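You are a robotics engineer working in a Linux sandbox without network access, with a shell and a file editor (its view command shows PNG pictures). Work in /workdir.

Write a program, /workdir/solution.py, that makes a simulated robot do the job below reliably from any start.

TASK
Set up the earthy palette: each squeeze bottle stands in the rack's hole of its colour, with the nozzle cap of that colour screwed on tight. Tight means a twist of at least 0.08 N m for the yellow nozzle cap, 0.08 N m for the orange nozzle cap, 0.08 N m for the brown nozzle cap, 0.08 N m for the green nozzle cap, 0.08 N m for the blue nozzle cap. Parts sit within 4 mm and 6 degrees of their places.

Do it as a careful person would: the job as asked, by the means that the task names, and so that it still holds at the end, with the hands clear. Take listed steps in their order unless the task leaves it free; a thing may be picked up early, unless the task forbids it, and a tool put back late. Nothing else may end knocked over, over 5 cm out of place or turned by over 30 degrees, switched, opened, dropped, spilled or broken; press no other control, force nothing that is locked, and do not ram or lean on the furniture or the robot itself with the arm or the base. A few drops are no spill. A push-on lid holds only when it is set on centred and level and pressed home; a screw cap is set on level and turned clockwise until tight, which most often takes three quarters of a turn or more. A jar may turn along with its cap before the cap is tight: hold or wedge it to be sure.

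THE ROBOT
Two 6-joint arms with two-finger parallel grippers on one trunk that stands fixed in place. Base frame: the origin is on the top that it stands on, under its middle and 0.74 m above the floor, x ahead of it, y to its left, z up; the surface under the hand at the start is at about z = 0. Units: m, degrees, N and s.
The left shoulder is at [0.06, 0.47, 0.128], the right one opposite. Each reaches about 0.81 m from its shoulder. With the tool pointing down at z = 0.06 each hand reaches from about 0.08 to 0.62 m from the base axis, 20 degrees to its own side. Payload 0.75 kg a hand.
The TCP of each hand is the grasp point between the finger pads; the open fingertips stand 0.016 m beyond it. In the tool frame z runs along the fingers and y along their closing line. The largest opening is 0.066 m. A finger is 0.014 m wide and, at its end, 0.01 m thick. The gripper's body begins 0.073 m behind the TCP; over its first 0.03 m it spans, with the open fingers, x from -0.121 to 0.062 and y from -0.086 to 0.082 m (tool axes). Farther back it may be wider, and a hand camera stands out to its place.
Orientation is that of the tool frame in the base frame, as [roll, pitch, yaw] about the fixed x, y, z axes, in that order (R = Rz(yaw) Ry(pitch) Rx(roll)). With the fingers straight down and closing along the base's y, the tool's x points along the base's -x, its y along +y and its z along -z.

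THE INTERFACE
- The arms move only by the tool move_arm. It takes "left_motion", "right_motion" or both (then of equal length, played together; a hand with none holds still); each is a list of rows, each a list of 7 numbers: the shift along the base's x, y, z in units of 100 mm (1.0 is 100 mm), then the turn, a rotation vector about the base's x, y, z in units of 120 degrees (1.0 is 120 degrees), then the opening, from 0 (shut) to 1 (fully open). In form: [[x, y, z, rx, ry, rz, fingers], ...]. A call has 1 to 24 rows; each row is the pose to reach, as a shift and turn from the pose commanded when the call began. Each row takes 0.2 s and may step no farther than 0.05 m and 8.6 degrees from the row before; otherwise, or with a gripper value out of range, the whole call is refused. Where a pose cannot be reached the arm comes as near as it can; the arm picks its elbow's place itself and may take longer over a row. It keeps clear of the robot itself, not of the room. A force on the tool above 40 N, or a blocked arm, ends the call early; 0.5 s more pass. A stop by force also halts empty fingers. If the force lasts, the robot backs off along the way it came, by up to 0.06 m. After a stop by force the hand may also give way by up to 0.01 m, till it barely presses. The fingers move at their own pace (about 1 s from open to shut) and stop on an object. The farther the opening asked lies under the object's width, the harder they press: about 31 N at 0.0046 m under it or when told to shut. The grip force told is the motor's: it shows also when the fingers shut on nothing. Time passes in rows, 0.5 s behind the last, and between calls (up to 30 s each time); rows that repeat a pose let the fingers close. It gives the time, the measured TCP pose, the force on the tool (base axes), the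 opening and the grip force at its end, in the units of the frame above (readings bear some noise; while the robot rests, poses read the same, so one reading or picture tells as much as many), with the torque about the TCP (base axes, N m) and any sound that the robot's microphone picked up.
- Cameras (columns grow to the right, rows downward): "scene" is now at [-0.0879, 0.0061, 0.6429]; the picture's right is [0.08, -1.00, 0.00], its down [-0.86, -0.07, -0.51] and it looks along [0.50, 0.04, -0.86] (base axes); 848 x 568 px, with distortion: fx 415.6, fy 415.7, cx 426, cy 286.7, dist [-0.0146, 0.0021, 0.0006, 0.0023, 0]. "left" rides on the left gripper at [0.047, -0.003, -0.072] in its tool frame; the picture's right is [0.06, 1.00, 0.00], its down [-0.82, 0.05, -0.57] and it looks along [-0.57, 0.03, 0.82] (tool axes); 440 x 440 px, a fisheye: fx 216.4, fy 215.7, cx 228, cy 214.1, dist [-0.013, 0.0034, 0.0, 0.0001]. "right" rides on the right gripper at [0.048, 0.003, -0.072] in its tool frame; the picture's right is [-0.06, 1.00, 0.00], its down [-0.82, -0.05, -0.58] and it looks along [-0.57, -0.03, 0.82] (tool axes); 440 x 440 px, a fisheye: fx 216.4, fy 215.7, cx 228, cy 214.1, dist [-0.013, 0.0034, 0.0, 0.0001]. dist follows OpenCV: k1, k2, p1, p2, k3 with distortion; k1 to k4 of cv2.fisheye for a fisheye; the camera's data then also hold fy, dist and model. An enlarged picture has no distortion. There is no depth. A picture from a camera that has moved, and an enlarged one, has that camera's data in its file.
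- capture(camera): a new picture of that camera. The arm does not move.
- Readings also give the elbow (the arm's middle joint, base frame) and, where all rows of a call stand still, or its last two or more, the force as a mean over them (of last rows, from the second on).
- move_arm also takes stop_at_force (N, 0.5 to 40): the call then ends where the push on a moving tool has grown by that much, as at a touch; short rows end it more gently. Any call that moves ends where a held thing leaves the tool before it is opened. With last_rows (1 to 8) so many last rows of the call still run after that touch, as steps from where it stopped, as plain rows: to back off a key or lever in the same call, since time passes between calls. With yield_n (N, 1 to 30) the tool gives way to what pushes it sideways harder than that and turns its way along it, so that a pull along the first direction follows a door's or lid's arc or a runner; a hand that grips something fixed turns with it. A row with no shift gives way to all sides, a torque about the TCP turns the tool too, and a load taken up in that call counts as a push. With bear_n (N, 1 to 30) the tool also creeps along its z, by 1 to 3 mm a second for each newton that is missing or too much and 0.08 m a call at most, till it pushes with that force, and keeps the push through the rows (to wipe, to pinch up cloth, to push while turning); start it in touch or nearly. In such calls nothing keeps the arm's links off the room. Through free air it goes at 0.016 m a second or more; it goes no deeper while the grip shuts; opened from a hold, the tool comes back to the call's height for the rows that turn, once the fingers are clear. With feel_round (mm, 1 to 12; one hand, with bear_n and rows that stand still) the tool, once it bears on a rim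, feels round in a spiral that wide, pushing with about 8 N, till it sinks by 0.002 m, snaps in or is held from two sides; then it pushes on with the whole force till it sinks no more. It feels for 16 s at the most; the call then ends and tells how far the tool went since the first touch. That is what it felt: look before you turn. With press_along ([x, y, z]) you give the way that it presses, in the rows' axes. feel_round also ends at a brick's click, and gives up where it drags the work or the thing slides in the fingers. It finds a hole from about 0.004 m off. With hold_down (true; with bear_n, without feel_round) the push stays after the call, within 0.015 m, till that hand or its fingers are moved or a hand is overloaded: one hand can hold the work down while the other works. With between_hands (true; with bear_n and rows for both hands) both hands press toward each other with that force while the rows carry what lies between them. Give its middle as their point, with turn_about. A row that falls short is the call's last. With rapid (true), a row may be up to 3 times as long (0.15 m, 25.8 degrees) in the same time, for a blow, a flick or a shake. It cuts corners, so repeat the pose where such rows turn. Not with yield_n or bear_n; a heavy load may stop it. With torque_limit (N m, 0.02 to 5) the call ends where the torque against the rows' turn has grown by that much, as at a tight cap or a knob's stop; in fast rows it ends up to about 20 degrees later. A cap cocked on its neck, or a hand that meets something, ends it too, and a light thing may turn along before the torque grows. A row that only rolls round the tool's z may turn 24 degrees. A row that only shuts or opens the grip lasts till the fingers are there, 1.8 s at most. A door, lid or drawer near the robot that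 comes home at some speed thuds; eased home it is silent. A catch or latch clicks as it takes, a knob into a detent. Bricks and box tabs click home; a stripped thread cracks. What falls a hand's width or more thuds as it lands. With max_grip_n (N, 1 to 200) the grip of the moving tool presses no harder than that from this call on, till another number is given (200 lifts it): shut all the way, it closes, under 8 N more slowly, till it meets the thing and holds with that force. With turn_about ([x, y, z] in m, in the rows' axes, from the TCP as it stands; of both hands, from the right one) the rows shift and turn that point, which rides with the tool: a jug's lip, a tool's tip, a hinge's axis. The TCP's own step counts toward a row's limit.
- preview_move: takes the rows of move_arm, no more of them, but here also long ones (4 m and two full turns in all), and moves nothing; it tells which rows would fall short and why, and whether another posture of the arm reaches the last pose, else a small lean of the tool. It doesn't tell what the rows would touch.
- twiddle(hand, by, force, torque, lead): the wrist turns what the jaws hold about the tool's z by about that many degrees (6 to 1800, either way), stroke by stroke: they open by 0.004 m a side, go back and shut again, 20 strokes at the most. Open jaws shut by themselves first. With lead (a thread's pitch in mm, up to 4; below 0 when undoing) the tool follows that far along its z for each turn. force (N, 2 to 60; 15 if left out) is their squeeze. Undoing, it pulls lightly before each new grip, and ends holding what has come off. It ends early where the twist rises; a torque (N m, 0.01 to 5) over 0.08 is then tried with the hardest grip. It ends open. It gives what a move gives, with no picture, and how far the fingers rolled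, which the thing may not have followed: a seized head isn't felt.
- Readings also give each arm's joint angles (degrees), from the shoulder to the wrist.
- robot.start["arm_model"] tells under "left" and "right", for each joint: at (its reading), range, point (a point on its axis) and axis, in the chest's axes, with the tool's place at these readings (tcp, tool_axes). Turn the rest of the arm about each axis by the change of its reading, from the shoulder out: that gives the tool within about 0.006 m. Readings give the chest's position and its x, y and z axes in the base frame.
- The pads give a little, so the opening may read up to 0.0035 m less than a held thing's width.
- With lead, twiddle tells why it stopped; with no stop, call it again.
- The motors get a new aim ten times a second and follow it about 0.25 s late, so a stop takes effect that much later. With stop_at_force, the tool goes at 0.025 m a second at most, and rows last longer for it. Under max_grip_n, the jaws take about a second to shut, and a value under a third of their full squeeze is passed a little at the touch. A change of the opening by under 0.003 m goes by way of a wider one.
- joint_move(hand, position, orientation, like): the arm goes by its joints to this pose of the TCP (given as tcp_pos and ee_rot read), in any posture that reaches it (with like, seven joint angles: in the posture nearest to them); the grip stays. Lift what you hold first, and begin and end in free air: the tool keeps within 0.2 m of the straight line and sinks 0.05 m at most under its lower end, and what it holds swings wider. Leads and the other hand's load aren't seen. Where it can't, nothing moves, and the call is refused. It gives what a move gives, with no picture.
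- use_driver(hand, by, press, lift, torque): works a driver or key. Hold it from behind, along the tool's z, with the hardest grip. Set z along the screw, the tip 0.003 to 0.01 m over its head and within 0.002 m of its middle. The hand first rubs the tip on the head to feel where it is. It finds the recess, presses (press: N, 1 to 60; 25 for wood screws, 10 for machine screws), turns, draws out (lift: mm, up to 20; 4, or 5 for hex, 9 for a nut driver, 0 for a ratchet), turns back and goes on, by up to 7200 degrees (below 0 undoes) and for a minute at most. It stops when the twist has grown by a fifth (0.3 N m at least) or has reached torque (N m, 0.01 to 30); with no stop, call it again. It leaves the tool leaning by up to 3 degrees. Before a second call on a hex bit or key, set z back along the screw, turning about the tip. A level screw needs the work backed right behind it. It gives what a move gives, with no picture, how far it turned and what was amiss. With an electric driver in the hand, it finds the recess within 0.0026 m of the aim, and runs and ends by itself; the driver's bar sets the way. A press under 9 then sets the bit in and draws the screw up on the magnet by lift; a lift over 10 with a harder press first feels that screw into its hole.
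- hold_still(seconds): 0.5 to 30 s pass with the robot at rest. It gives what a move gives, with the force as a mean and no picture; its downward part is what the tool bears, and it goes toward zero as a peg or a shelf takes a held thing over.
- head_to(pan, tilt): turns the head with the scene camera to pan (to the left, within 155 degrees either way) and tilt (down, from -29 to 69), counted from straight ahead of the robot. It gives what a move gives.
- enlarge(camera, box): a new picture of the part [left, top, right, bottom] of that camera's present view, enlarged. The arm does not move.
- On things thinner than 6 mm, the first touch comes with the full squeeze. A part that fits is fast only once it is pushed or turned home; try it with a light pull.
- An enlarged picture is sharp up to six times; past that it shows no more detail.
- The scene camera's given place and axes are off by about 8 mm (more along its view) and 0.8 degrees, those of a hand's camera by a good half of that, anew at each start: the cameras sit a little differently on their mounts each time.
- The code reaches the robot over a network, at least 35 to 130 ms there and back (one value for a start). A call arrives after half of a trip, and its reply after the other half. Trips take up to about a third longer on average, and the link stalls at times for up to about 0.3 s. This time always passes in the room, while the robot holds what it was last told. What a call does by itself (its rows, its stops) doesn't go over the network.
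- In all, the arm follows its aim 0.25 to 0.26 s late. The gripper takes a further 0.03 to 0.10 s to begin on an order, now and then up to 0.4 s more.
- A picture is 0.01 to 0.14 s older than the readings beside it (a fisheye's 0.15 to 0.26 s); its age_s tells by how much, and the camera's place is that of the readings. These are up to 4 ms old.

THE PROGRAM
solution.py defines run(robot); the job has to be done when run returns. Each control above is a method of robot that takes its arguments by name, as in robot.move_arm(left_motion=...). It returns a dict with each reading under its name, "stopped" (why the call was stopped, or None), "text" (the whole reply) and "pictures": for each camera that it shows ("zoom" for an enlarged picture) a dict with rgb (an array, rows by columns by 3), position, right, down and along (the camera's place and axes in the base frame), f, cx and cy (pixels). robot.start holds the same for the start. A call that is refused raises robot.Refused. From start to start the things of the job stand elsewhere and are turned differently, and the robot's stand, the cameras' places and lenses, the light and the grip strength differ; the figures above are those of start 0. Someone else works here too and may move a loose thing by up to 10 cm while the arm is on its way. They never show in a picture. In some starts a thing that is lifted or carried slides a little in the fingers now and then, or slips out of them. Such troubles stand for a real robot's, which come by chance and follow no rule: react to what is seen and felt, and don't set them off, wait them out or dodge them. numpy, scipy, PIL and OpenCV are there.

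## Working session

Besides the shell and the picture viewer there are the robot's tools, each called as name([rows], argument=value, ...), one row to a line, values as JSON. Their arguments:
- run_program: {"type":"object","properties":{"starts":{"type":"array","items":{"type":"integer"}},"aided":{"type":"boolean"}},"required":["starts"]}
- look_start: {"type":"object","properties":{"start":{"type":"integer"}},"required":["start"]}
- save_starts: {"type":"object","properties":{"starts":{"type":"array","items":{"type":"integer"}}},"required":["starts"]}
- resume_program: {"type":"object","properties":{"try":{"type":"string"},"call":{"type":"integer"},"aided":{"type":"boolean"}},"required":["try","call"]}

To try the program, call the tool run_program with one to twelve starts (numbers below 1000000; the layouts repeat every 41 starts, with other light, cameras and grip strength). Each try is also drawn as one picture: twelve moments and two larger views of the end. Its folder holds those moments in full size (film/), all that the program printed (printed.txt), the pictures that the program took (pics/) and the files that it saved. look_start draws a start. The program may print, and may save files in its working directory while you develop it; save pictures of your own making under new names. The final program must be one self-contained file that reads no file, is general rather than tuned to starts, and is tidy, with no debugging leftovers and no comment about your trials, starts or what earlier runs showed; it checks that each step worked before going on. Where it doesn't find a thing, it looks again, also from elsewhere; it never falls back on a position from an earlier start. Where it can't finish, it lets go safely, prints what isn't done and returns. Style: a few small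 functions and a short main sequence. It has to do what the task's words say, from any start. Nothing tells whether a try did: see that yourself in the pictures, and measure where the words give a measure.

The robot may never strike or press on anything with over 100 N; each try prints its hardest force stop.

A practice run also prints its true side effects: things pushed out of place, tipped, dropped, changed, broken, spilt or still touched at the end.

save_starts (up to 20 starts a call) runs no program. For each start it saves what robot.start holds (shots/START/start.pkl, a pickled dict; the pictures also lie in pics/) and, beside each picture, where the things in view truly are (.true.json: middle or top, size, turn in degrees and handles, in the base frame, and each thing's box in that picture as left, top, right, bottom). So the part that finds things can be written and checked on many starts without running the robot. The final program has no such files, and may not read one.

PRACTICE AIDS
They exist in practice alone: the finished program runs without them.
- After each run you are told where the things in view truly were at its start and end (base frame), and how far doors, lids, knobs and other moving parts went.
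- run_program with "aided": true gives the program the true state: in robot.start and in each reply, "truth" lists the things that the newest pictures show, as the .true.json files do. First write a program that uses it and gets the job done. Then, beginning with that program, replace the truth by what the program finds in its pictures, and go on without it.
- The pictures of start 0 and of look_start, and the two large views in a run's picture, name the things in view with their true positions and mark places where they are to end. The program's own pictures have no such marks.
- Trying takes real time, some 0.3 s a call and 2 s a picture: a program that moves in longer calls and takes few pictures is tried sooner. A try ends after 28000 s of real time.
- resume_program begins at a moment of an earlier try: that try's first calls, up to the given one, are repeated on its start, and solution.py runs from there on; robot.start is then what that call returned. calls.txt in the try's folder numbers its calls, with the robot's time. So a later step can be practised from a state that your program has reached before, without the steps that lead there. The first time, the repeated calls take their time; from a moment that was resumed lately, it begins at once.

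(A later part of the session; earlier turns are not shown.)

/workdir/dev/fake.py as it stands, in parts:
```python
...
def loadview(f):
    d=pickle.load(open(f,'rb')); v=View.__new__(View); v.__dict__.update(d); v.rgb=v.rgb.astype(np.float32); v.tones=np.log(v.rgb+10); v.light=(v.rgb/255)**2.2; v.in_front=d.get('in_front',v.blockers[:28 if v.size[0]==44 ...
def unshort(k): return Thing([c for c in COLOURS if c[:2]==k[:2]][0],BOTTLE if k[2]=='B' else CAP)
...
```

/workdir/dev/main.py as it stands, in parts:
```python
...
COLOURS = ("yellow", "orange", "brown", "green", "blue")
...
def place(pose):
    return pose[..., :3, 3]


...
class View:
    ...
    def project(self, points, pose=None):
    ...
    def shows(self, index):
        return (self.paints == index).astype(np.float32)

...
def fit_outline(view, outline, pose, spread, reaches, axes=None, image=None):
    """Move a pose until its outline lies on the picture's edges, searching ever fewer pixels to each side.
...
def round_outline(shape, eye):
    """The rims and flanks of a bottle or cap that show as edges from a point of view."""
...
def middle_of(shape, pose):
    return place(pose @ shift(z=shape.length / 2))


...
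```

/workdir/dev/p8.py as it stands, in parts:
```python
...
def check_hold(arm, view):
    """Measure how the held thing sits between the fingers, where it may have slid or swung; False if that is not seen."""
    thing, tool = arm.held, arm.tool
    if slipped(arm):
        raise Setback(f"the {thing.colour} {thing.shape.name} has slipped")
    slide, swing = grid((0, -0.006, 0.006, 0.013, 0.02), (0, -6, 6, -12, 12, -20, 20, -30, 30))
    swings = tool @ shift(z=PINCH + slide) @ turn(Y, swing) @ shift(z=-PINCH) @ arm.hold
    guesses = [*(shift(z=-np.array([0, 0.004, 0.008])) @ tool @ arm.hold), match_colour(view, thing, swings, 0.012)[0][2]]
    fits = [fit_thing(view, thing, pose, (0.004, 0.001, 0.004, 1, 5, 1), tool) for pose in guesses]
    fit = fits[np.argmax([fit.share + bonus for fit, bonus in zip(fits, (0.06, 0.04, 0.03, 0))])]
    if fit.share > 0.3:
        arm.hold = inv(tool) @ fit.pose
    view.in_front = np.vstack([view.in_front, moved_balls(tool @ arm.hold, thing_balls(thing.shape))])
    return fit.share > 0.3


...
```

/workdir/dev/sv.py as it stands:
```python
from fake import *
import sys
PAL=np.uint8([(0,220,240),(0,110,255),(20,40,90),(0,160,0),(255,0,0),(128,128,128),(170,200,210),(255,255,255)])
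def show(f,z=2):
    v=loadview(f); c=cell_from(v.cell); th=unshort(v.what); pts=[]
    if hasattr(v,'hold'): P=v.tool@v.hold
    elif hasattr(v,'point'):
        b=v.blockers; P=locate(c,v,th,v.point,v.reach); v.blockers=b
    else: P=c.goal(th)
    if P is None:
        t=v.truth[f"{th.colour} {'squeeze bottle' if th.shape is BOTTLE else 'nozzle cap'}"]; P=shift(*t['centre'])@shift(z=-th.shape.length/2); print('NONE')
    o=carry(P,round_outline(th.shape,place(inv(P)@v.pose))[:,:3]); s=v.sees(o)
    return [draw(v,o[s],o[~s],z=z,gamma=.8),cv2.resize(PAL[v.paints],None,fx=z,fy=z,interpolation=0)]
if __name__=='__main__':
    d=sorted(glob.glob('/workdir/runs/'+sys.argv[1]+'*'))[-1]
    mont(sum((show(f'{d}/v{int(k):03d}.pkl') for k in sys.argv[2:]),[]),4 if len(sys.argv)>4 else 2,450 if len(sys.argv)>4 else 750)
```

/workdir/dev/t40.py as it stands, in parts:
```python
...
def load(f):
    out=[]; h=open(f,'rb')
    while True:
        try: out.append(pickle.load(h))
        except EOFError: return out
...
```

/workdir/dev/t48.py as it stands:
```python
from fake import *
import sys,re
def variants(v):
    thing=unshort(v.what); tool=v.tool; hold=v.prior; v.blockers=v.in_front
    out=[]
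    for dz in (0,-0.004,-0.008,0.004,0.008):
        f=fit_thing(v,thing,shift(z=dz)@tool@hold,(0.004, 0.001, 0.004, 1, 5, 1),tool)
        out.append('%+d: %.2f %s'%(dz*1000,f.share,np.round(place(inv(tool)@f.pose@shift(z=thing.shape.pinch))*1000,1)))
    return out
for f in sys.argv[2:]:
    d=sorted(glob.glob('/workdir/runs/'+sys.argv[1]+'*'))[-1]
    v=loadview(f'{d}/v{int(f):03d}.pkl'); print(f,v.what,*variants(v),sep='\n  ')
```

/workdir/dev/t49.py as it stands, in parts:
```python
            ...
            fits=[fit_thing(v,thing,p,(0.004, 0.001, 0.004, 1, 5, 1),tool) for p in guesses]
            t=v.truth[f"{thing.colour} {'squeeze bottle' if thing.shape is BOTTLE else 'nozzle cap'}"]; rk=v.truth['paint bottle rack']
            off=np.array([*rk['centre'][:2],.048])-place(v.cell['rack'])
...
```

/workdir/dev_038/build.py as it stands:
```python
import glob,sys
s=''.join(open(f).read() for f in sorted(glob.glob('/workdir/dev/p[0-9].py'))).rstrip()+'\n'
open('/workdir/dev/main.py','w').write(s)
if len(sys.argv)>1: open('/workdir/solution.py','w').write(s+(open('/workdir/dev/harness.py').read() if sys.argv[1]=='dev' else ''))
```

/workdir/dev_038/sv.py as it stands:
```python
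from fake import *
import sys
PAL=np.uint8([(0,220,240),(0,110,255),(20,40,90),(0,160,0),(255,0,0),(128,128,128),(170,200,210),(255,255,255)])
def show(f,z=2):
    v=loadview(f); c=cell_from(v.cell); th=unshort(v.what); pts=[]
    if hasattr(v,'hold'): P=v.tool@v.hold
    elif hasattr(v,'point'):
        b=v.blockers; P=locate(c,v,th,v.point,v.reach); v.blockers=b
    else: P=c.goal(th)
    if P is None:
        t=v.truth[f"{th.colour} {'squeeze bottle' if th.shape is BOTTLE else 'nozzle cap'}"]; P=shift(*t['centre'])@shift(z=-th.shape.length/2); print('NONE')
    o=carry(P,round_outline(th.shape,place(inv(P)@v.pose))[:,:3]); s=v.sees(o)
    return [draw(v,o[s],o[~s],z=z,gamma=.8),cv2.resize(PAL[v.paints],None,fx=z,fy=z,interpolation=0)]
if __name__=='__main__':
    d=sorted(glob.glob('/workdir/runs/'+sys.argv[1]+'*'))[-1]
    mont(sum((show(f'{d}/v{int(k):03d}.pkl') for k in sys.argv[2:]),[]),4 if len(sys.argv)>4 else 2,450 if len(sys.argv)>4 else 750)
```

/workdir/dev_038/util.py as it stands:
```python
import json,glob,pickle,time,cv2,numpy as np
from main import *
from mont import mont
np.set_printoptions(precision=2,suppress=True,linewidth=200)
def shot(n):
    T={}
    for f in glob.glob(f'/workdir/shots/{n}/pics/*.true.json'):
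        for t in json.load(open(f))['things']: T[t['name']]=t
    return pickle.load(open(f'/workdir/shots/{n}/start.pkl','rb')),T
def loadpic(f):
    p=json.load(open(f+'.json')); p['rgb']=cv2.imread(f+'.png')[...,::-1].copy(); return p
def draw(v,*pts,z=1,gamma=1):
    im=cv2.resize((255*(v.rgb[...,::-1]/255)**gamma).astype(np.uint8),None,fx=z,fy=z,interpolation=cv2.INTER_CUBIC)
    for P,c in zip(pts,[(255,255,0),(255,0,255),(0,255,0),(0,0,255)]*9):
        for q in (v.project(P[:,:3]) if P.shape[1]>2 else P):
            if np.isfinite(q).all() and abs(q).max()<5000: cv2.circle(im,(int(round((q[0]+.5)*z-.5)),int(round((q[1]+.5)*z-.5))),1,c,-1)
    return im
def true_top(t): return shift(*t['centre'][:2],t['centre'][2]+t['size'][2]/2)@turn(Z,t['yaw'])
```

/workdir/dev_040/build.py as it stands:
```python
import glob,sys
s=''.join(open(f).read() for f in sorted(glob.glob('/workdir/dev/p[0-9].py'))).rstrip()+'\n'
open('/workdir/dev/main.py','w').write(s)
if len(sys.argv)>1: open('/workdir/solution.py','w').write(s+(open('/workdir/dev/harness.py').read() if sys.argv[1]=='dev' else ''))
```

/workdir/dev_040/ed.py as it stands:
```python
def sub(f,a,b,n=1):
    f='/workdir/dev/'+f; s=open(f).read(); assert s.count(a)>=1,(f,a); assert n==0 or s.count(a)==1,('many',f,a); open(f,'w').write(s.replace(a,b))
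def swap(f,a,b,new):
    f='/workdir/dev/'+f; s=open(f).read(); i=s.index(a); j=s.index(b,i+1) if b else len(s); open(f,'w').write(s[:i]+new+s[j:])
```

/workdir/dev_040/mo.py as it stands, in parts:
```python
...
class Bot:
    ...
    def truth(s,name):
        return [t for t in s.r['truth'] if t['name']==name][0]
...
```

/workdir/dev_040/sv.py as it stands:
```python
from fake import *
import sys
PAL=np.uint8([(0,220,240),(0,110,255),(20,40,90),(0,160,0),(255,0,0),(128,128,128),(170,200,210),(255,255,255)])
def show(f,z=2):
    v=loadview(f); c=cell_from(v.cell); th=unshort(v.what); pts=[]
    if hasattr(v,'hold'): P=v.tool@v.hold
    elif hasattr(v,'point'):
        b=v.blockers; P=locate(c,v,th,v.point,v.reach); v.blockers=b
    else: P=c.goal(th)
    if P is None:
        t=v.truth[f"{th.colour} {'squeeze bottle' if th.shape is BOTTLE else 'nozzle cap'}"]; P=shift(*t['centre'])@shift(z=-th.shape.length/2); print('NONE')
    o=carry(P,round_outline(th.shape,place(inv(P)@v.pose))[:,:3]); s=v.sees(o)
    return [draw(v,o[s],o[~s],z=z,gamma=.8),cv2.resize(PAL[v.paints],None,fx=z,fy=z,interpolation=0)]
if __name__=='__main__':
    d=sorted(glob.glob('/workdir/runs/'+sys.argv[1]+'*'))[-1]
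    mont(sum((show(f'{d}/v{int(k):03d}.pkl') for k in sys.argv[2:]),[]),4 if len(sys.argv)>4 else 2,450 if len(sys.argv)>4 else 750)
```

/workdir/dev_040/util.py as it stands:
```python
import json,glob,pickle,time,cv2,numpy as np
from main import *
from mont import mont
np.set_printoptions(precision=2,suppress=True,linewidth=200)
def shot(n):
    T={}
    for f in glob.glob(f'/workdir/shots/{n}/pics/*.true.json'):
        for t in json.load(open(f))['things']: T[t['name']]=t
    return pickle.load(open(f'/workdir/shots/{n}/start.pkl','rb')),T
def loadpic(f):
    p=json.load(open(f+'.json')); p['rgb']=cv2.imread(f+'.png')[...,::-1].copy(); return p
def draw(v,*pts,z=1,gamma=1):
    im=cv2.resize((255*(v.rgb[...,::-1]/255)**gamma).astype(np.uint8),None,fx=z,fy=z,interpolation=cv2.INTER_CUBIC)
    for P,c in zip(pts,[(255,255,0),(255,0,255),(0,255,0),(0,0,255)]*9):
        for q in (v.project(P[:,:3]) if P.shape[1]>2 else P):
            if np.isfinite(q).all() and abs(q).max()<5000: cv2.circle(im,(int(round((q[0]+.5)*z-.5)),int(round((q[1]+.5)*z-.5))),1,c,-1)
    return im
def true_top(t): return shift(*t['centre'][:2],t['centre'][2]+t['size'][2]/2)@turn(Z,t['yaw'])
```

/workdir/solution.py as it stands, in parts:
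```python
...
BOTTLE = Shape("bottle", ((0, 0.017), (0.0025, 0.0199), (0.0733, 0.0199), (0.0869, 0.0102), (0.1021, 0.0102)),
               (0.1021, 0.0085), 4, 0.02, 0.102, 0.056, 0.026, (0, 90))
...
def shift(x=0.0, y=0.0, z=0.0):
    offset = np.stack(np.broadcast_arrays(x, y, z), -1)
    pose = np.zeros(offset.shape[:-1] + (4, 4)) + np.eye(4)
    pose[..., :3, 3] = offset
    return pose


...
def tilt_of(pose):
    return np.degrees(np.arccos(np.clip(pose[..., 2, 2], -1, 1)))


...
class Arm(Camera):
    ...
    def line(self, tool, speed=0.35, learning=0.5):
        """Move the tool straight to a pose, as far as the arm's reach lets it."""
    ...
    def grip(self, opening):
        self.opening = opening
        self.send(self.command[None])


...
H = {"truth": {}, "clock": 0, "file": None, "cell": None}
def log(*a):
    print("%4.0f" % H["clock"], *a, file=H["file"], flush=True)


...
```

```bash
cd /workdir/dev; cat > t50.py <<'EOF'
import pickle,numpy as np
np.set_printoptions(precision=2,suppress=True,linewidth=200)
R=pickle.load(open('h44.pkl','rb'))+pickle.load(open('h42.pkl','rb'))
for kind in 'BC':
    Q=[r for r in R if r['what'][2]==kind]
    S=np.array([r['share'] for r in Q]); E=np.array([r['err'] for r in Q]); C=np.array([r['cover'] for r in Q])
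    # reference: weighted by share
    for name,b,w in (('old',(.06,.04,.03,-9,-9,0),0),('up4',(.06,.04,.03,.03,-9,0),0),('up48',(.06,.04,.03,.04,.02,0),0),('flat',(0,0,0,0,0,0),0),('up4c',(.06,.04,.03,.03,-9,0),.3),('up48c',(.06,.04,.03,.04,.02,0),.3),('up48c',(.06,.04,.03,.04,.02,0),1)):
        k=(S+b+w*C[...,0]/C[...,0].max(1,keepdims=True)).argmax(1); e=E[np.arange(len(Q)),k]; s=S[np.arange(len(Q)),k]
        ez=e[:,2]-np.median(e[:,2])
        print(kind,name,w,len(Q),'z sd %.2f'%ez.std(),'|z|>4:',(abs(ez)>4).sum(),'max %.1f'%abs(ez).max(),'xy rms',np.sqrt((e[:,:2]**2).mean(0)),'share min',np.sort(s)[:5],np.bincount(k,minlength=6))
for r in R:
    if max(r['share'])<.42: print(r['d'],r['v'],r['what'],np.array(r['share']),np.array(r['err'])[:,2],np.array(r['cover'])[:,1])
EOF
python t50.py
```

```text
B old 0 135 z sd 1.17 |z|>4: 3 max 7.2 xy rms [1.27 1.67] share min [0.32 0.34 0.38 0.4  0.41] [98  7  2  0  0 28]
B up4 0 135 z sd 1.12 |z|>4: 2 max 7.2 xy rms [1.28 1.68] share min [0.32 0.38 0.39 0.4  0.44] [90  7  2 15  0 21]
B up48 0 135 z sd 1.12 |z|>4: 2 max 7.2 xy rms [1.28 1.69] share min [0.32 0.38 0.39 0.4  0.44] [82  7  2 22  2 20]
B flat 0 135 z sd 1.12 |z|>4: 2 max 7.2 xy rms [1.24 1.68] share min [0.32 0.4  0.41 0.43 0.44] [43  8  1 24  1 58]
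B up4c 0.3 135 z sd 1.12 |z|>4: 2 max 7.2 xy rms [1.28 1.68] share min [0.32 0.38 0.39 0.4  0.44] [90  7  2 15  0 21]
B up48c 0.3 135 z sd 1.12 |z|>4: 2 max 7.2 xy rms [1.27 1.69] share min [0.32 0.38 0.39 0.4  0.44] [82  7  2 22  2 20]
B up48c 1 135 z sd 1.12 |z|>4: 2 max 7.2 xy rms [1.27 1.69] share min [0.32 0.39 0.4  0.43 0.44] [85  6  2 20  2 20]
C old 0 205 z sd 1.54 |z|>4: 3 max 11.8 xy rms [1.52 1.51] share min [0.54 0.6  0.6  0.61 0.62] [153  32   8   0   0  12]
C up4 0 205 z sd 1.35 |z|>4: 2 max 11.8 xy rms [1.46 1.51] share min [0.6  0.61 0.62 0.62 0.63] [125  27   6  39   0   8]
C up48 0 205 z sd 1.35 |z|>4: 2 max 11.8 xy rms [1.47 1.51] share min [0.6  0.63 0.65 0.65 0.66] [116  23   4  41  13   8]
C flat 0 205 z sd 1.35 |z|>4: 2 max 11.8 xy rms [1.47 1.51] share min [0.6  0.63 0.65 0.65 0.66] [70 32  5 51 20 27]
C up4c 0.3 205 z sd 1.35 |z|>4: 2 max 11.8 xy rms [1.46 1.51] share min [0.6  0.6  0.61 0.62 0.62] [126  27   6  38   0   8]
C up48c 0.3 205 z sd 1.35 |z|>4: 2 max 11.8 xy rms [1.47 1.51] share min [0.6  0.63 0.65 0.65 0.65] [116  23   4  41  13   8]
C up48c 1 205 z sd 1.58 |z|>4: 4 max 11.8 xy rms [1.49 1.51] share min [0.56 0.6  0.63 0.65 0.65] [116  24   5  40  11   9]
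044_start425 v030 orB [0.4  0.2  0.25 0.31 0.21 0.33] [-0.19 -3.33 -9.12  1.2   7.94 -0.13] [0.53 0.55 0.56 0.52 0.34 0.52]
044_start426 v042 orB [0.28 0.15 0.32 0.24 0.31 0.32] [-0.72 -0.64 -7.01  6.07  7.12  0.88] [0.63 0.66 0.73 0.42 0.31 0.65]
044_start433 v031 brB [0.3  0.29 0.24 0.39 0.27 0.41] [ -3.09  -4.76 -11.78   0.61   6.7    0.7 ] [0.6  0.6  0.51 0.6  0.41 0.58]
```

```bash
cd /workdir/dev; cat > e12.py <<'EOF'
from ed import *
sub('p8.py','shift(z=-np.array([0, 0.004, 0.008])) @ tool','shift(z=np.array([0, -0.004, 0.004, -0.008])) @ tool')
sub('p8.py','(0.06, 0.04, 0.03, 0)','(0.06, 0.04, 0.03, 0.03, 0)')
EOF
python e12.py; python build.py dev
cat >> ../solution.py <<'EOF'


_clamp, _admitted = clamp, admitted
def admitted(cell, arm, thing, tool):
    tool = _admitted(cell, arm, thing, tool)
    if thing.shape is BOTTLE and tilt_of(cell.loose[thing]) < 5 and not H.get("faked") and 180 - tilt_of(tool) < 25:
        H["faked"] = H["fake_now"] = True
    return tool
def clamp(arm, thing):
    if H.pop("fake_now", False):
        log("FAKE neck grip")
        arm.line(shift(z=0.04) @ arm.tool, learning=0.0)
        arm.grip(0)
    else:
        _clamp(arm, thing)
_next = next_step
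def next_step(cell):
    if len(cell.placed) >= 3 and H.get("faked"):
        raise RuntimeError("enough")
    return _next(cell)
EOF
```

```text
(no output)
```

run_program(starts=[411,2], aided=true)

```text
start 411: the program ran to its end; ended at 412 s after 185 calls; force stops 1, the hardest at 40 N; side effects: none; picture: runs/045_start411/film.png
truly, at the start (base frame, m): paint bottle rack middle [0.302, -0.002, 0.031], turned -90.0 degrees; yellow squeeze bottle middle [0.389, 0.017, 0.065], turned -164.0 degrees; orange squeeze bottle middle [0.358, 0.434, 0.02], turned 0.0 degrees; brown squeeze bottle middle [0.123, 0.088, 0.051], turned -10.0 degrees; green squeeze bottle middle [0.385, 0.279, 0.065], turned 162.0 degrees; blue squeeze bottle middle [0.228, 0.399, 0.051], turned -131.0 degrees; yellow nozzle cap middle [0.197, -0.164, 0.037], turned -136.0 degrees; orange nozzle cap middle [0.415, -0.133, 0.037], turned 65.0 degrees; brown nozzle cap middle [0.18, -0.076, 0.037], turned 101.0 degrees; green nozzle cap middle [0.361, -0.199, 0.037], turned 125.0 degrees; blue nozzle cap middle [0.241, -0.347, 0.037], turned -143.0 degrees; bottle work board middle [0.309, -0.002, 0.007], turned -90.0 degrees; palette leaflet middle [0.578, -0.025, 0.133], turned -91.0 degrees
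truly, at the end (base frame, m): paint bottle rack middle [0.302, -0.002, 0.031], turned -90.0 degrees; yellow squeeze bottle middle [0.309, 0.125, 0.073], turned -170.0 degrees; orange squeeze bottle middle [0.358, 0.434, 0.02], turned 0.0 degrees; brown squeeze bottle middle [0.309, -0.002, 0.073], turned 54.0 degrees; green squeeze bottle middle [0.385, 0.279, 0.065], turned 162.0 degrees; blue squeeze bottle middle [0.31, -0.131, 0.073], turned -173.0 degrees; yellow nozzle cap middle [0.197, -0.164, 0.037], turned -136.0 degrees; orange nozzle cap middle [0.415, -0.133, 0.037], turned 65.0 degrees; brown nozzle cap middle [0.18, -0.076, 0.037], turned 101.0 degrees; green nozzle cap middle [0.361, -0.199, 0.037], turned 125.0 degrees; blue nozzle cap middle [0.241, -0.347, 0.037], turned -143.0 degrees
Setback: the brown bottle has slipped
Setback: the left arm was stopped: stopped in row 6 (left hand): the held thing left the tool; the commanded pose is now the measured one
Setback: the left arm was stopped: stopped in row 4 (left hand): the force on the tool passed its limit at 40 N (the readings are from after the stop); the commanded pose is now the measured one
CRASH RuntimeError: enough

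start 2: the program ran to its end; ended at 273 s after 135 calls; force stops 0; side effects: none; picture: runs/045_start2/film.png
truly, at the start (base frame, m): paint bottle rack middle [0.244, 0.144, 0.031], turned 178.0 degrees; yellow squeeze bottle middle [0.445, 0.042, 0.065], turned 101.0 degrees; orange squeeze bottle middle [0.361, 0.331, 0.065], turned -48.0 degrees; brown squeeze bottle middle [0.19, 0.373, 0.065], turned 96.0 degrees; green squeeze bottle middle [0.46, 0.332, 0.065], turned 62.0 degrees; blue squeeze bottle middle [0.56, 0.397, 0.02], turned 91.0 degrees; yellow nozzle cap middle [0.276, 0.041, 0.037], turned 65.0 degrees; orange nozzle cap middle [0.214, -0.002, 0.037], turned 30.0 degrees; brown nozzle cap middle [0.35, -0.327, 0.037], turned 120.0 degrees; green nozzle cap middle [0.212, -0.223, 0.037], turned 73.0 degrees; blue nozzle cap middle [0.209, -0.094, 0.037], turned -70.0 degrees; bottle work board middle [0.342, 0.039, 0.007], turned -89.0 degrees; palette leaflet middle [0.625, 0.039, 0.133], turned -90.0 degrees
truly, at the end (base frame, m): paint bottle rack middle [0.244, 0.144, 0.031], turned 178.0 degrees; yellow squeeze bottle middle [0.445, 0.042, 0.065], turned 101.0 degrees; orange squeeze bottle middle [0.307, 0.136, 0.073], turned -78.0 degrees; brown squeeze bottle middle [0.243, 0.138, 0.073], turned 93.0 degrees; green squeeze bottle middle [0.18, 0.14, 0.073], turned 12.0 degrees; blue squeeze bottle middle [0.56, 0.397, 0.02], turned 91.0 degrees; yellow nozzle cap middle [0.276, 0.041, 0.037], turned 65.0 degrees; orange nozzle cap middle [0.214, -0.002, 0.037], turned 30.0 degrees; brown nozzle cap middle [0.35, -0.327, 0.037], turned 120.0 degrees; green nozzle cap middle [0.212, -0.223, 0.037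], turned 73.0 degrees; blue nozzle cap middle [0.209, -0.094, 0.037], turned -70.0 degrees
Setback: the orange bottle has slipped
CRASH RuntimeError: enough
```

```bash
cd /workdir/runs; cat 045_start411/log.txt | cut -c1-220 | tail -32; echo; cat 045_start2/log.txt | cut -c1-220 | tail -30
```

```text
 264 MOVE yeB left cost 2.6 home lean 0 tilts [20. 20.] real 290
 274   locate yeB [ 0.4 -1.  -0.1] tilt 0/0 v032
 283    hold [ 0.9 -0.  -0.5] tilt 0/0 pinch [-0.4  0.8  6.4] [-19.7   0.1 -53.8] True v033
 288    hold [-0.3  0.  -0.3] tilt 0/0 pinch [0.7 0.6 7.7] [-19.7   0.2 -53.8] True v034
 296    sink True [-0.2 -0.9  2.3] 
 303    in place yeB 0.66 v035
 303 MOVE blB left cost 6.2 home lean 0 tilts [30. 30.] real 329
 313   locate blB [-0.3  0.7  1.2] tilt 0/0 v036
 323    hold [-0.  -0.2  0. ] tilt 1/0 pinch [-0.1  1.2  8.5] [-28.1  -0.2 -49.9] True v037
 333    hold [ 0.2 -0.5  0.4] tilt 2/2 pinch [0.2 0.4 9.4] [-28.8  -0.2 -49.5] True v038
 338 SETBACK the left arm was stopped: stopped in row 4 (left hand): the force on the tool passed its limit at 40 N (the readings are from after the stop); the commanded pose is now the measured one
 338 RECOVER
 346 MOVE blB left cost 3.8 [190.  15.  14.] lean 0 tilts [-1. 30.] real 366
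 357    hold [ 0.3 -0.   0.2] tilt 1/1 pinch [ 1.   0.7 11.4] [-27.1  -0.1 -50.5] True v039
 373 MOVE blB right cost 2.3 home lean 0 tilts [10. 10.] real 389
 382   locate blB [ 0.1 -1.2  1.9] tilt 0/0 v040
 392    hold [-0.5 -0.8  0.3] tilt 1/0 pinch [-1.1 -1.6  6.6] [ -8.9   0.1 -56.6] True v041
 396    hold [-0.   0.7 -0.1] tilt 0/0 pinch [-2.4 -1.4  8.2] [ -9.7   0.1 -56.5] True v042
 404    sink True [ 1.  -0.1 -0.2] 
 411    in place blB 0.63 v043
 411 Traceback (most recent call last):
  File "solution.py", line 1644, in run
    job(Spy(robot))
    ~~~^^^^^^^^^^^^
  File "solution.py", line 1476, in run
    if not next_step(cell):
           ~~~~~~~~~^^^^^^
  File "solution.py", line 1667, in next_step
    raise RuntimeError("enough")
RuntimeError: enough

 411 END real 422 cpu 103 calls 185

 161 MOVE orB left cost 2.0 home lean 0 tilts [0. 0.] real 201
 169   locate orB [-1.6  1.2  1.1] tilt 0/0 v026
 178    hold [-1.   0.9 -0.4] tilt 1/0 pinch [-0.8  1.1  8.1] [  0.4   0.2 -57.3] True v027
 182    hold [ 0.9 -0.2 -2.3] tilt 1/0 pinch [-1.5  1.1  9.8] [  0.2   0.4 -57.3] True v028
 191    sink True [-0.1  0.1 -1.7] 
 197    in place orB 0.66 v029
 197 MOVE grB left cost 2.1 home lean 0 tilts [0. 0.] real 244
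 205   locate grB [-1.1  1.  -0.8] tilt 0/0 v030
 212    hold [-0.2  1.1 -0.6] tilt 0/0 pinch [-0.1  1.   6.2] [  0.2   0.3 -57.3] True v031
 218    hold [ 0.7 -1.4 -1. ] tilt 0/0 pinch [0.3 1.  7.4] [ -0.1   0.2 -57.3] True v032
 229    sink True [0.2 0.2 0.6] 
 236    in place grB 0.69 v033
 236 MOVE brB left cost 2.3 home lean 0 tilts [0. 0.] real 283
 243   locate brB [-1.5  0.2  1.5] tilt 0/0 v034
 251    hold [-0.8  0.   0. ] tilt 0/0 pinch [-0.9  1.9  8.5] [  0.2   0.2 -57.3] True v035
 256    hold [ 1.8  0.6 -8.3] tilt 1/1 pinch [-1.4  1.1 16.5] [  1.6   0.4 -57.3] True v036
 266    sink True [ 0.3  0.1 -1.1] 
 272    in place brB 0.68 v037
 272 Traceback (most recent call last):
  File "solution.py", line 1644, in run
    job(Spy(robot))
    ~~~^^^^^^^^^^^^
  File "solution.py", line 1476, in run
    if not next_step(cell):
           ~~~~~~~~~^^^^^^
  File "solution.py", line 1667, in next_step
    raise RuntimeError("enough")
RuntimeError: enough

 272 END real 315 cpu 74 calls 135
```

```bash
cd /workdir/runs; cat 045_start411/log.txt | cut -c1-200 | sed -n 6,45p; echo; cat 045_start2/log.txt | cut -c1-200 | sed -n 16,28p; grep -n -B8 -A3 "force on the tool" 045_start411/trace.txt | cut -c1-220
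```

```text
 130   cal left [ 0.6  0.1  0.1 -1.8  0.2  1.3 -4.4  0.9 -0.9 -0.1 -0.2  0.1] [125.4 119.5 103.7]
 130   cal right [ 0.9  0.1 -0.1 -2.3  0.2 -1.6  0.   2.6  6.8  0.6  0.3 -0.1] [141.7 128.1 108.5]
 130   rack [ 0.4 -1.  -0.  -0.   0.   0. ] board [ 1.3 -0.2  7. ] leaflet [ -83.9   -1.2 -133. ] table [   5. -625.  680.  625.]
 130   locate yeB [ 0.3 -0.1 -0.1] tilt 0/0 v014
 130   locate orB [ 1.3  1.9 -3.3] tilt 89/90 v015
 130   locate brB [-0.5 -0.5  0.1] tilt 0/0 v016
 130   locate grB [-1.9 -0.8  1.1] tilt 0/0 v017
 130   locate blB [-1.9 -1.8  1.5] tilt 0/0 v018
 130   locate yeC [-0.2 -0.   0.2] tilt 0/0 v019
 130   locate orC [-0.2  0.1  0.5] tilt 0/0 v020
 130   locate brC [-0.8 -0.   0.6] tilt 0/0 v021
 130   locate grC [-0.3  0.2  0.8] tilt 0/0 v022
 130   locate blC [-0.1  0.3  0.5] tilt 0/0 v023
 130 MOVE brB left cost 2.4 home lean 0 tilts [10. 10.] real 179
 160   locate brB [ 0.2 -0.   1.6] tilt 0/0 v024
 165 FAKE neck grip
 170 SETBACK the brown bottle has slipped
 170 RECOVER
 186   locate brB [-0.2 -0.7  0.1] tilt 0/0 v025
 186 MOVE brB left cost 2.4 home lean 0 tilts [10. 10.] real 216
 199   locate brB [ 0.5 -0.   2.5] tilt 0/0 v026
 208 SETBACK the left arm was stopped: stopped in row 6 (left hand): the held thing left the tool; the commanded pose is now the measured one
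 208 RECOVER
 218   locate brB [-0.9 -0.9  0. ] tilt 0/0 v027
 218 MOVE brB left cost 2.4 home lean 0 tilts [10. 10.] real 247
 230   locate brB [-0.2 -0.3  2.4] tilt 0/0 v028
 238    hold [-0.  -0.8  1.2] tilt 1/1 pinch [-1.   0.7  8.4] [ -9.7   0.2 -56.5] True v029
 244    hold [ 0.4 -0.2  1. ] tilt 1/1 pinch [-1.4  0.9  8.5] [ -9.4   0.2 -56.5] True v030
 256    sink True [ 0.1 -0.1  0.9] 
 264    in place brB 0.69 v031
 264 MOVE yeB left cost 2.6 home lean 0 tilts [20. 20.] real 290
 274   locate yeB [ 0.4 -1.  -0.1] tilt 0/0 v032
 283    hold [ 0.9 -0.  -0.5] tilt 0/0 pinch [-0.4  0.8  6.4] [-19.7   0.1 -53.8] True v033
 288    hold [-0.3  0.  -0.3] tilt 0/0 pinch [0.7 0.6 7.7] [-19.7   0.2 -53.8] True v034
 296    sink True [-0.2 -0.9  2.3] 
 303    in place yeB 0.66 v035
 303 MOVE blB left cost 6.2 home lean 0 tilts [30. 30.] real 329
 313   locate blB [-0.3  0.7  1.2] tilt 0/0 v036
 323    hold [-0.  -0.2  0. ] tilt 1/0 pinch [-0.1  1.2  8.5] [-28.1  -0.2 -49.9] True v037
 333    hold [ 0.2 -0.5  0.4] tilt 2/2 pinch [0.2 0.4 9.4] [-28.8  -0.2 -49.5] True v038

 115   locate brC [2.9 1.2 0.1] tilt 0/0 v021
 115   locate grC [ 2.5 -0.4  0.4] tilt 0/0 v022
 115   locate blC [ 1.6 -0.9 -0.4] tilt 0/0 v023
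 115 MOVE orB left cost 2.0 home lean 0 tilts [0. 0.] real 169
 139   locate orB [-1.6  0.5  1. ] tilt 0/0 v024
 144 FAKE neck grip
 148 SETBACK the orange bottle has slipped
 148 RECOVER
 161   locate orB [-1.7 -0.3  0.5] tilt 0/0 v025
 161 MOVE orB left cost 2.0 home lean 0 tilts [0. 0.] real 201
 169   locate orB [-1.6  1.2  1.1] tilt 0/0 v026
 178    hold [-1.   0.9 -0.4] tilt 1/0 pinch [-0.8  1.1  8.1] [  0.4   0.2 -57.3] True v027
 182    hold [ 0.9 -0.2 -2.3] tilt 1/0 pinch [-1.5  1.1  9.8] [  0.2   0.4 -57.3] True v028
81-136 313.4 l 17 [226.2 405.3 134.7] q [  -8.8  -30.6  141.1   27.2   78.9 -112.7] F [12.4, 1.1, 3.1] T [0.06, 0.29, -0.14] w 64.5 
82-139 316.5 l 2 [226.4 405.5 121.7] q [  -9.6  -29.   143.    28.    76.6 -114.7] F [0.5, -0.7, 6.8] T [0.06, 0.21, -0.14] w 64.5 
83-140 318.0 l 4 [227.2 406.8  80.9] q [ -10.   -23.2  148.    29.6   67.6 -120.5] F [1.4, 0.8, 7.2] T [-0.01, 0.23, -0.17] w 64.5 
84-141 319.1 l 2 [227.1 405.8  62.5] q [  -9.3  -19.8  149.8   30.5   63.2 -122.9] F [1.6, 2.8, 8.5] T [-0.04, 0.27, -0.16] w 64.5 
85-142 320.9 l 1 [226.7 405.2  61.9] q [  -9.3  -19.8  149.9   30.7   63.1 -123.3] F [-0.9, 3.4, 6.5] T [-0.03, 0.06, -0.13] w 38.4 
86-143 322.9 l 6 [226.  404.9 131. ] q [  -9.   -29.2  141.2   27.4   79.1 -113.4] F [1.6, -1.4, -11.4] T [0.03, -0.32, 0.17] w 38.4 
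87-145 329.6 l 16 [471.4  14.6 244.7] q [ 46.5  23.8  64.4   5.9  48.1 -30.1] F [-15.5, 16.6, -8.0] T [0.2, 0.32, -0.08] w 38.4 
88-146 333.2 l 15 [ 307.7 -138.   142.7] q [68.5 48.2 35.2 -2.4 68.2  3.4] F [-3.2, 8.4, -1.1] T [-0.23, -0.23, -0.04] w 38.4 
89:148 337.5 l 4 [ 306.3 -134.8  143.6] q [68.5 46.3 38.7 -2.4 66.3  3. ] F [-12.1, 32.2, -9.5] T [-0.22, -0.19, -0.05] w 38.4 stopped in row 4 (left hand): the force on the tool passed its limit at 40 N (the readings
90-149 339.8 l 8 [ 308.1 -138.7  232.7] q [68.5 46.  24.4 -2.3 73.6  3. ] F [3.2, -9.0, -3.8] T [0.03, -0.04, -0.01] w 38.4 
91-150 344.3 l 19 [382.  419.3 290.6] q [10.  -7.1 86.1 -1.8 98.3  1.5] F [16.3, -3.3, 7.7] T [-0.08, -0.32, -0.04] w 38.4 
92-154 356.7 l 23 [193.2  21.9 131.5] q [ 63.9  13.5  95.4  27.1  58.6 -67.6] F [2.3, -3.4, 5.7] T [0.3, 0.03, -0.15] w 38.4 
```

```bash
cd /workdir/dev; OMP_NUM_THREADS=1 python sv.py 045_start2 35 36
```

```text
(no output)
```

View /workdir/pics/a.png

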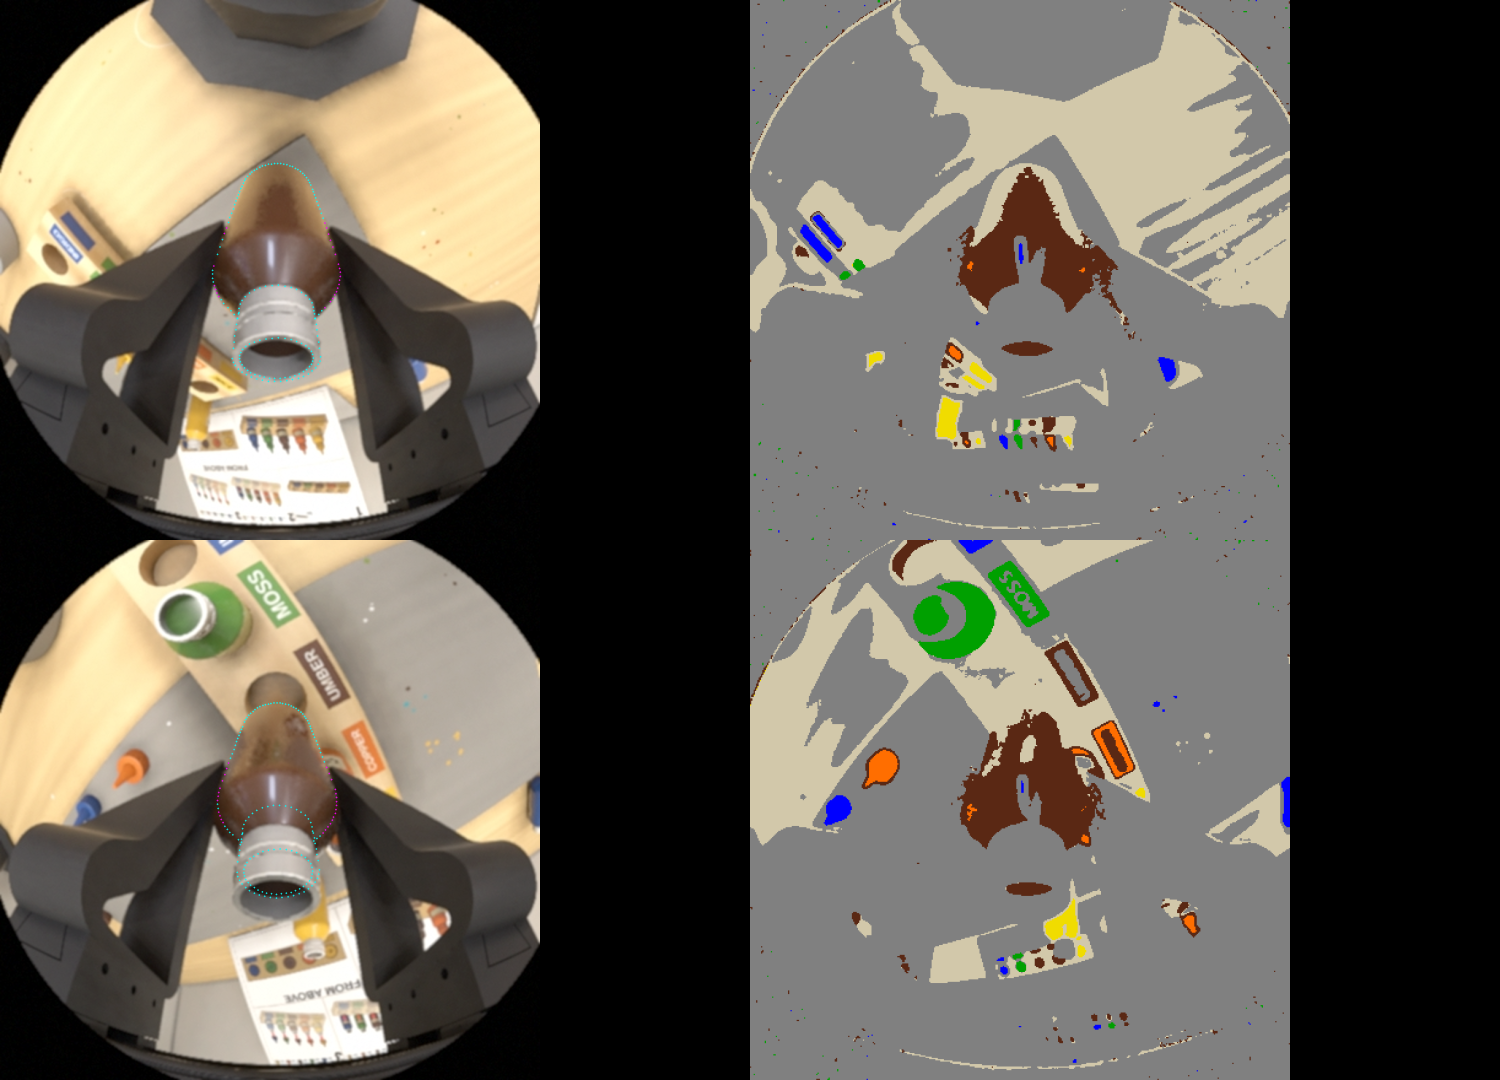

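```bash
cd /workdir/dev; OMP_NUM_THREADS=1 python t48.py 045_start2 35 36; OMP_NUM_THREADS=1 python t49.py h45.pkl 045; python - <<'EOF'
import pickle,numpy as np
np.set_printoptions(precision=2,suppress=True,linewidth=200)
R=pickle.load(open('h45.pkl','rb'))+pickle.load(open('h44.pkl','rb'))+pickle.load(open('h42.pkl','rb'))
for r in R:
    S=np.array(r['share']); k=(S+(.06,.04,.03,.03,-9,0)).argmax(); E=np.array(r['err'])
    if abs(E[k,2]-.5)>3.5: print(r['d'],r['v'],r['what'],k,S,E[:,2],np.array(r['cover'])[:,0],np.array(r['cover'])[:,1])
EOF
```

```text
35
  brB
  +0: 0.25 [0.9 0.8 8.2]
  -4: 0.19 [ 1.3  0.4 11.4]
  -8: 0.27 [ 1.4  0.4 14.5]
  +4: 0.25 [2.2 0.2 1.7]
  +8: 0.28 [ 1.1 -0.2  1. ]
36
  brB
  +0: 0.39 [-2.2  1.   9.1]
  -4: 0.35 [-3.3  0.9 11.4]
  -8: 0.43 [-1.4  1.1 16.5]
  +4: 0.28 [-3.9  1.5  7.4]
  +8: 0.28 [-2.5  1.6  1.5]
045_start2 v036 brB 2 [0.39 0.35 0.43 0.28 0.28 0.39] [-0.95 -3.26 -8.33  0.76  6.71 -0.79] [1970.25 2020.06 1656.12 1493.45 1157.2  1955.19] [0.61 0.62 0.62 0.48 0.43 0.6 ]
044_start419 v053 grC 0 [0.8  0.71 0.75 0.45 0.41 0.75] [-3.18 -3.14 -3.16  0.06  1.5  -3.13] [749.74 748.32 748.12 678.18 642.84 747.44] [0.8  0.8  0.8  0.75 0.72 0.8 ]
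044_start426 v035 blB 0 [0.81 0.82 0.39 0.81 0.43 0.79] [ 4.48  4.5  -2.64  4.51 12.76  4.49] [2366.7  2367.71 1926.26 2368.56 1816.88 2365.93] [0.53 0.53 0.46 0.53 0.43 0.53]
044_start426 v042 orB 2 [0.28 0.15 0.32 0.24 0.31 0.32] [-0.72 -0.64 -7.01  6.07  7.12  0.88] [1993.94 2057.48 2094.64 1191.27 1053.61 2078.25] [0.63 0.66 0.73 0.42 0.31 0.65]
042_start181 v064 grC 1 [0.56 0.66 0.63 0.48 0.25 0.64] [ -9.2  -11.16 -11.55   0.79  14.4  -11.09] [803.26 817.12 820.41 648.62 427.43 817.1 ] [0.98 1.   1.   0.88 0.54 1.  ]
042_start90 v062 yeC 0 [0.81 0.75 0.76 0.79 0.69 0.74] [-3.27 -3.62 -3.55 -3.07 -3.07 -3.55] [936.42 949.62 945.72 932.1  932.73 945.12] [0.78 0.78 0.78 0.78 0.77 0.78]
042_start90 v064 yeC 0 [0.6  0.56 0.33 0.55 0.57 0.21] [ -6.72  -7.02  -6.28  -6.38  -4.57 -25.33] [241.35 252.28 244.51 259.37 236.65 380.76] [0.1  0.1  0.13 0.13 0.09 0.35]
```

```bash
cd /workdir/dev; cat > t51.py <<'EOF'
from fake import *
import sys,re
def fit2(view, thing, pose, spread, axes, stages):
    middle = middle_of(thing.shape, pose)
    millimetre = norm(view.project(middle + np.eye(3) / 1000) - view.project(middle[None])) / np.sqrt(2)
    paint = cv2.GaussianBlur(view.shows(COLOURS.index(thing.colour)), None, 0.8)
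    axes = shift(*(middle - place(axes))) @ axes
    for p, reaches in stages:
        fit = fit_outline(view, lambda eye: round_outline(thing.shape, eye), pose, np.array(spread),
                          [max(reach * millimetre, 2) for reach in reaches], axes, np.dstack([view.light, paint + 0.1]) if p else view.light)
        pose = fit.pose
    return fit
for run,k in (('045_start2',35),('045_start2',36),('044_start426',42),('044_start426',28),('044_start425',30),('044_start433',31)):
    v=loadview(f'/workdir/runs/{run}/v{k:03d}.pkl'); thing=unshort(v.what); tool=v.tool; hold=v.prior; v.blockers=v.in_front
    t=v.truth[f"{thing.colour} {'squeeze bottle' if thing.shape is BOTTLE else 'nozzle cap'}"]; rk=v.truth['paint bottle rack']
    off=np.array([*rk['centre'][:2],.048])-place(v.cell['rack'])
    print(run,k,v.what, np.round(place(hold@shift(z=thing.shape.pinch))*1000,1))
    for name,st in (('std',((1,(3,2)),(0,(1.2,.8)))),('light',((0,(3,2)),(0,(1.2,.8)))),('fine',((0,(1.2,.8)),)),('mid',((0,(2,1.2)),(0,(1.2,.8)))),('std+',((1,(3,2)),(0,(2,1.2)),(0,(1.2,.8))))):
        f=fit2(v,thing,tool@hold,(0.004, 0.001, 0.004, 1, 5, 1),tool,st)
        print('  ',name,'%.2f'%f.share,np.round(place(inv(tool)@f.pose@shift(z=thing.shape.pinch))*1000,1),np.round((middle_of(thing.shape,f.pose)+off-t['centre'])*1000,1))
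EOF
OMP_NUM_THREADS=1 python t51.py
```

```text
045_start2 35 brB [-0. -0.  8.]
   std 0.25 [0.9 0.8 8.2] [-3.5 -0.4  0.3]
   light 0.34 [1.  0.3 8.3] [-3.9 -0.6  0.2]
   fine 0.25 [ 0.1 -0.3  8.3] [-3.5 -1.7  0.2]
   mid 0.29 [ 0.8 -0.2  8. ] [-4.  -1.3  0.5]
   std+ 0.49 [0.2 1.2 8.3] [-2.8 -0.4  0.2]
045_start2 36 brB [-0.9  1.9  8.5]
   std 0.39 [-2.2  1.   9.1] [ 1.8 -0.6 -0.9]
   light 0.48 [-0.9  0.9  8.8] [ 0.7  0.2 -0.7]
   fine 0.38 [-1.   1.3  8.8] [ 0.9  0.4 -0.6]
   mid 0.45 [-1.2  1.   9.4] [ 0.9  0.1 -1.2]
   std+ 0.41 [-2.   1.   8.8] [ 1.7 -0.5 -0.6]
044_start426 42 orB [ 0. -0.  8.]
   std 0.28 [-2.4  1.3 10.3] [-1.8  0.6 -0.7]
   light 0.26 [-2.7  1.4 11. ] [-2.   0.8 -1.4]
   fine 0.14 [-0.7 -0.1  9.1] [-2.5 -0.7  1.3]
   mid 0.23 [0.1 0.2 8.5] [-2.6 -0.4  2.3]
   std+ 0.28 [-2.9  1.4 12. ] [-2.5  1.  -2.2]
044_start426 28 brB [-0. -0.  8.]
   std 0.34 [1.5 0.5 7.8] [-1.6 -0.3 -4. ]
   light 0.31 [2.1 0.7 6.2] [-1.8 -1.1 -2.6]
   fine 0.33 [0.5 0.3 6.7] [-1.5  0.4 -2.8]
   mid 0.27 [ 0.3 -0.   8.4] [-1.2  0.9 -4.4]
   std+ 0.37 [1.5 0.4 7.8] [-1.6 -0.4 -4. ]
044_start425 30 orB [-2.5 -0.6  7.5]
   std 0.40 [-2.5 -0.5  6.8] [ 2.1 -2.  -0.2]
   light 0.40 [-3.2 -0.6  6.7] [ 2.5 -2.6 -0.1]
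   fine 0.40 [-3.  -0.7  7.2] [ 2.3 -2.5 -0.5]
   mid 0.39 [-2.6 -0.4  7. ] [ 2.3 -2.  -0.4]
   std+ 0.38 [-3.  -0.6  6.8] [ 2.4 -2.5 -0.1]
044_start433 31 brB [-0. -0.  8.]
   std 0.30 [-1.8 -1.   9.7] [-0.2 -1.4 -3.1]
   light 0.32 [-2.  -1.1  9.9] [-0.2 -1.6 -3.3]
   fine 0.22 [-0.6  0.4  9.1] [-0.1  0.5 -2.6]
   mid 0.32 [-1.7 -1.2  8.7] [-0.5 -1.3 -2.1]
   std+ 0.29 [-1.3 -1.2  9.3] [-0.7 -1.1 -2.8]
```

```bash
cd /workdir/dev; python - <<'EOF'
import pickle,numpy as np
np.set_printoptions(precision=2,suppress=True,linewidth=200)
R=pickle.load(open('h45.pkl','rb'))+pickle.load(open('h44.pkl','rb'))+pickle.load(open('h42.pkl','rb'))
for kind in 'BC':
    Q=[r for r in R if r['what'][2]==kind]
    S=np.array([r['share'] for r in Q]); E=np.array([r['err'] for r in Q])
    for b in ((.06,.04,.03,.03,-9,0),(.08,.04,.01,.04,-9,.02),(.07,.03,0,.03,-9,.03),(.07,.03,0,.03,-9,0)):
        k=(S+b).argmax(1); e=E[np.arange(len(Q)),k]; s=S[np.arange(len(Q)),k]
        ez=e[:,2]-np.median(e[:,2])
        print(kind,b,len(Q),'z sd %.2f'%ez.std(),'|z|>4:',(abs(ez)>4).sum(),'max %.1f'%abs(ez).max(),'xy rms',np.sqrt((e[:,:2]**2).mean(0)),'share min',np.sort(s)[:5],np.bincount(k,minlength=6))
EOF
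grep -n -B3 -A6 "v064\|v062" /workdir/runs/042_start90/log.txt | cut -c1-170;  grep -n -B3 -A6 "v064" /workdir/runs/042_start181/log.txt | cut -c1-170
```

```text
B (0.06, 0.04, 0.03, 0.03, -9, 0) 150 z sd 1.30 |z|>4: 3 max 8.5 xy rms [1.25 1.62] share min [0.32 0.36 0.38 0.39 0.4 ] [101   8   3  16   0  22]
B (0.08, 0.04, 0.01, 0.04, -9, 0.02) 150 z sd 0.93 |z|>4: 1 max 4.3 xy rms [1.25 1.62] share min [0.28 0.36 0.38 0.39 0.39] [108   4   0  14   0  24]
B (0.07, 0.03, 0, 0.03, -9, 0.03) 150 z sd 0.92 |z|>4: 1 max 4.3 xy rms [1.23 1.6 ] share min [0.28 0.36 0.39 0.4  0.41] [104   4   0  10   0  32]
B (0.07, 0.03, 0, 0.03, -9, 0) 150 z sd 0.93 |z|>4: 1 max 4.3 xy rms [1.25 1.62] share min [0.28 0.36 0.38 0.39 0.39] [109   4   0  14   0  23]
C (0.06, 0.04, 0.03, 0.03, -9, 0) 205 z sd 1.35 |z|>4: 2 max 11.8 xy rms [1.46 1.51] share min [0.6  0.61 0.62 0.62 0.63] [125  27   6  39   0   8]
C (0.08, 0.04, 0.01, 0.04, -9, 0.02) 205 z sd 1.35 |z|>4: 2 max 11.8 xy rms [1.46 1.51] share min [0.6  0.6  0.61 0.62 0.62] [149  13   1  33   0   9]
C (0.07, 0.03, 0, 0.03, -9, 0.03) 205 z sd 1.35 |z|>4: 2 max 11.8 xy rms [1.46 1.51] share min [0.6  0.6  0.61 0.62 0.62] [142  12   1  32   0  18]
C (0.07, 0.03, 0, 0.03, -9, 0) 205 z sd 1.35 |z|>4: 2 max 11.8 xy rms [1.46 1.51] share min [0.6  0.6  0.61 0.62 0.62] [149  13   1  33   0   9]
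107- 801 TIGHT blC rel 235.0
108- 804 MOVE yeC right cost 9.8 [ 415.  -112.    28.2] lean 90 tilts [12.9 10. ] real 1279
109- 838   locate yeC [-5.7 -1.1 -1.1] tilt 113/113 v061
110: 850    hold [-1.6 -1.9 -3.3] tilt 88/89 pinch [-1.8  0.7  9.7] [56.6 -1.6  8.5] True v062
111- 865 MOVE yeC right cost 7.0 [ 340. -240.   14.] lean 0 tilts [50. 40.] real 1347
112- 882   locate yeC [-2.  -0.8 -1. ] tilt 88/90 v063
113: 899    hold [-2.8 -2.6 -6.7] tilt 2/5 pinch [-1.  -2.  10.1] [ 34.9   0.5 -45.4] True v064
114- 912 MOVE yeC right cost 2.1 home lean 0 tilts [0. 0.] real 1399
115- 916   locate yeC [-3.9 -1.4 -0. ] tilt 0/0 v065
116- 927    hold [ 0.2 -0.6  0.4] tilt 1/1 pinch [-2.2  1.7  8.6] [  0.   -0.7 -57.3] True v066
117- 927    neck [-2.6  0.3 -0. ] tilt 0/0 off hole [-0.5 -1.1 -0. ] rack [-3.6 -3.9  0.   0.  -0.  -0.8]
118- 937    sink True [-0.3 -0.3  0.4] true rel [-1.  0. 66.] tilts 0 0
119- 943    in place yeC 0.83 v067
115- 827    hold [1.  0.8 0.7] tilt 90/89 pinch [ 0.3 -1.9  9. ] [-56.4  -0.5   9.9] True v062
116- 842 MOVE grC right cost 8.2 [ 370. -345.   14.] lean 0 tilts [40. 40.] real 1291
117- 868   locate grC [0.4 1.6 1.3] tilt 89/90 v063
118: 887    hold [ -4.    1.7 -11.2] tilt 11/11 pinch [-8.3 -1.4 17.9] [ 44.2   0.1 -36.5] True v064
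119- 901   doubted grC  [-9.9  8.7 -0. ] tilt 0/0
120- 901   locate grC [-3.3  0.4  1.4] tilt 0/0 v065
121- 901 MOVE grC right cost 2.3 home lean 0 tilts [0. 0.] real 1349
122- 906   locate grC [-1.8  0.2  0.7] tilt 0/0 v066
123- 917    hold [0.4 1.  0. ] tilt 1/0 pinch [ 1.8 -2.   7.9] [ -0.7  -0.  -57.3] True v067
124- 917    neck [ 0.5  1.  -0.5] tilt 0/0 off hole [ 1.  -0.3 -0.5] rack [ 2.7 -2.4  0.   0.   0.  -0.3]
```

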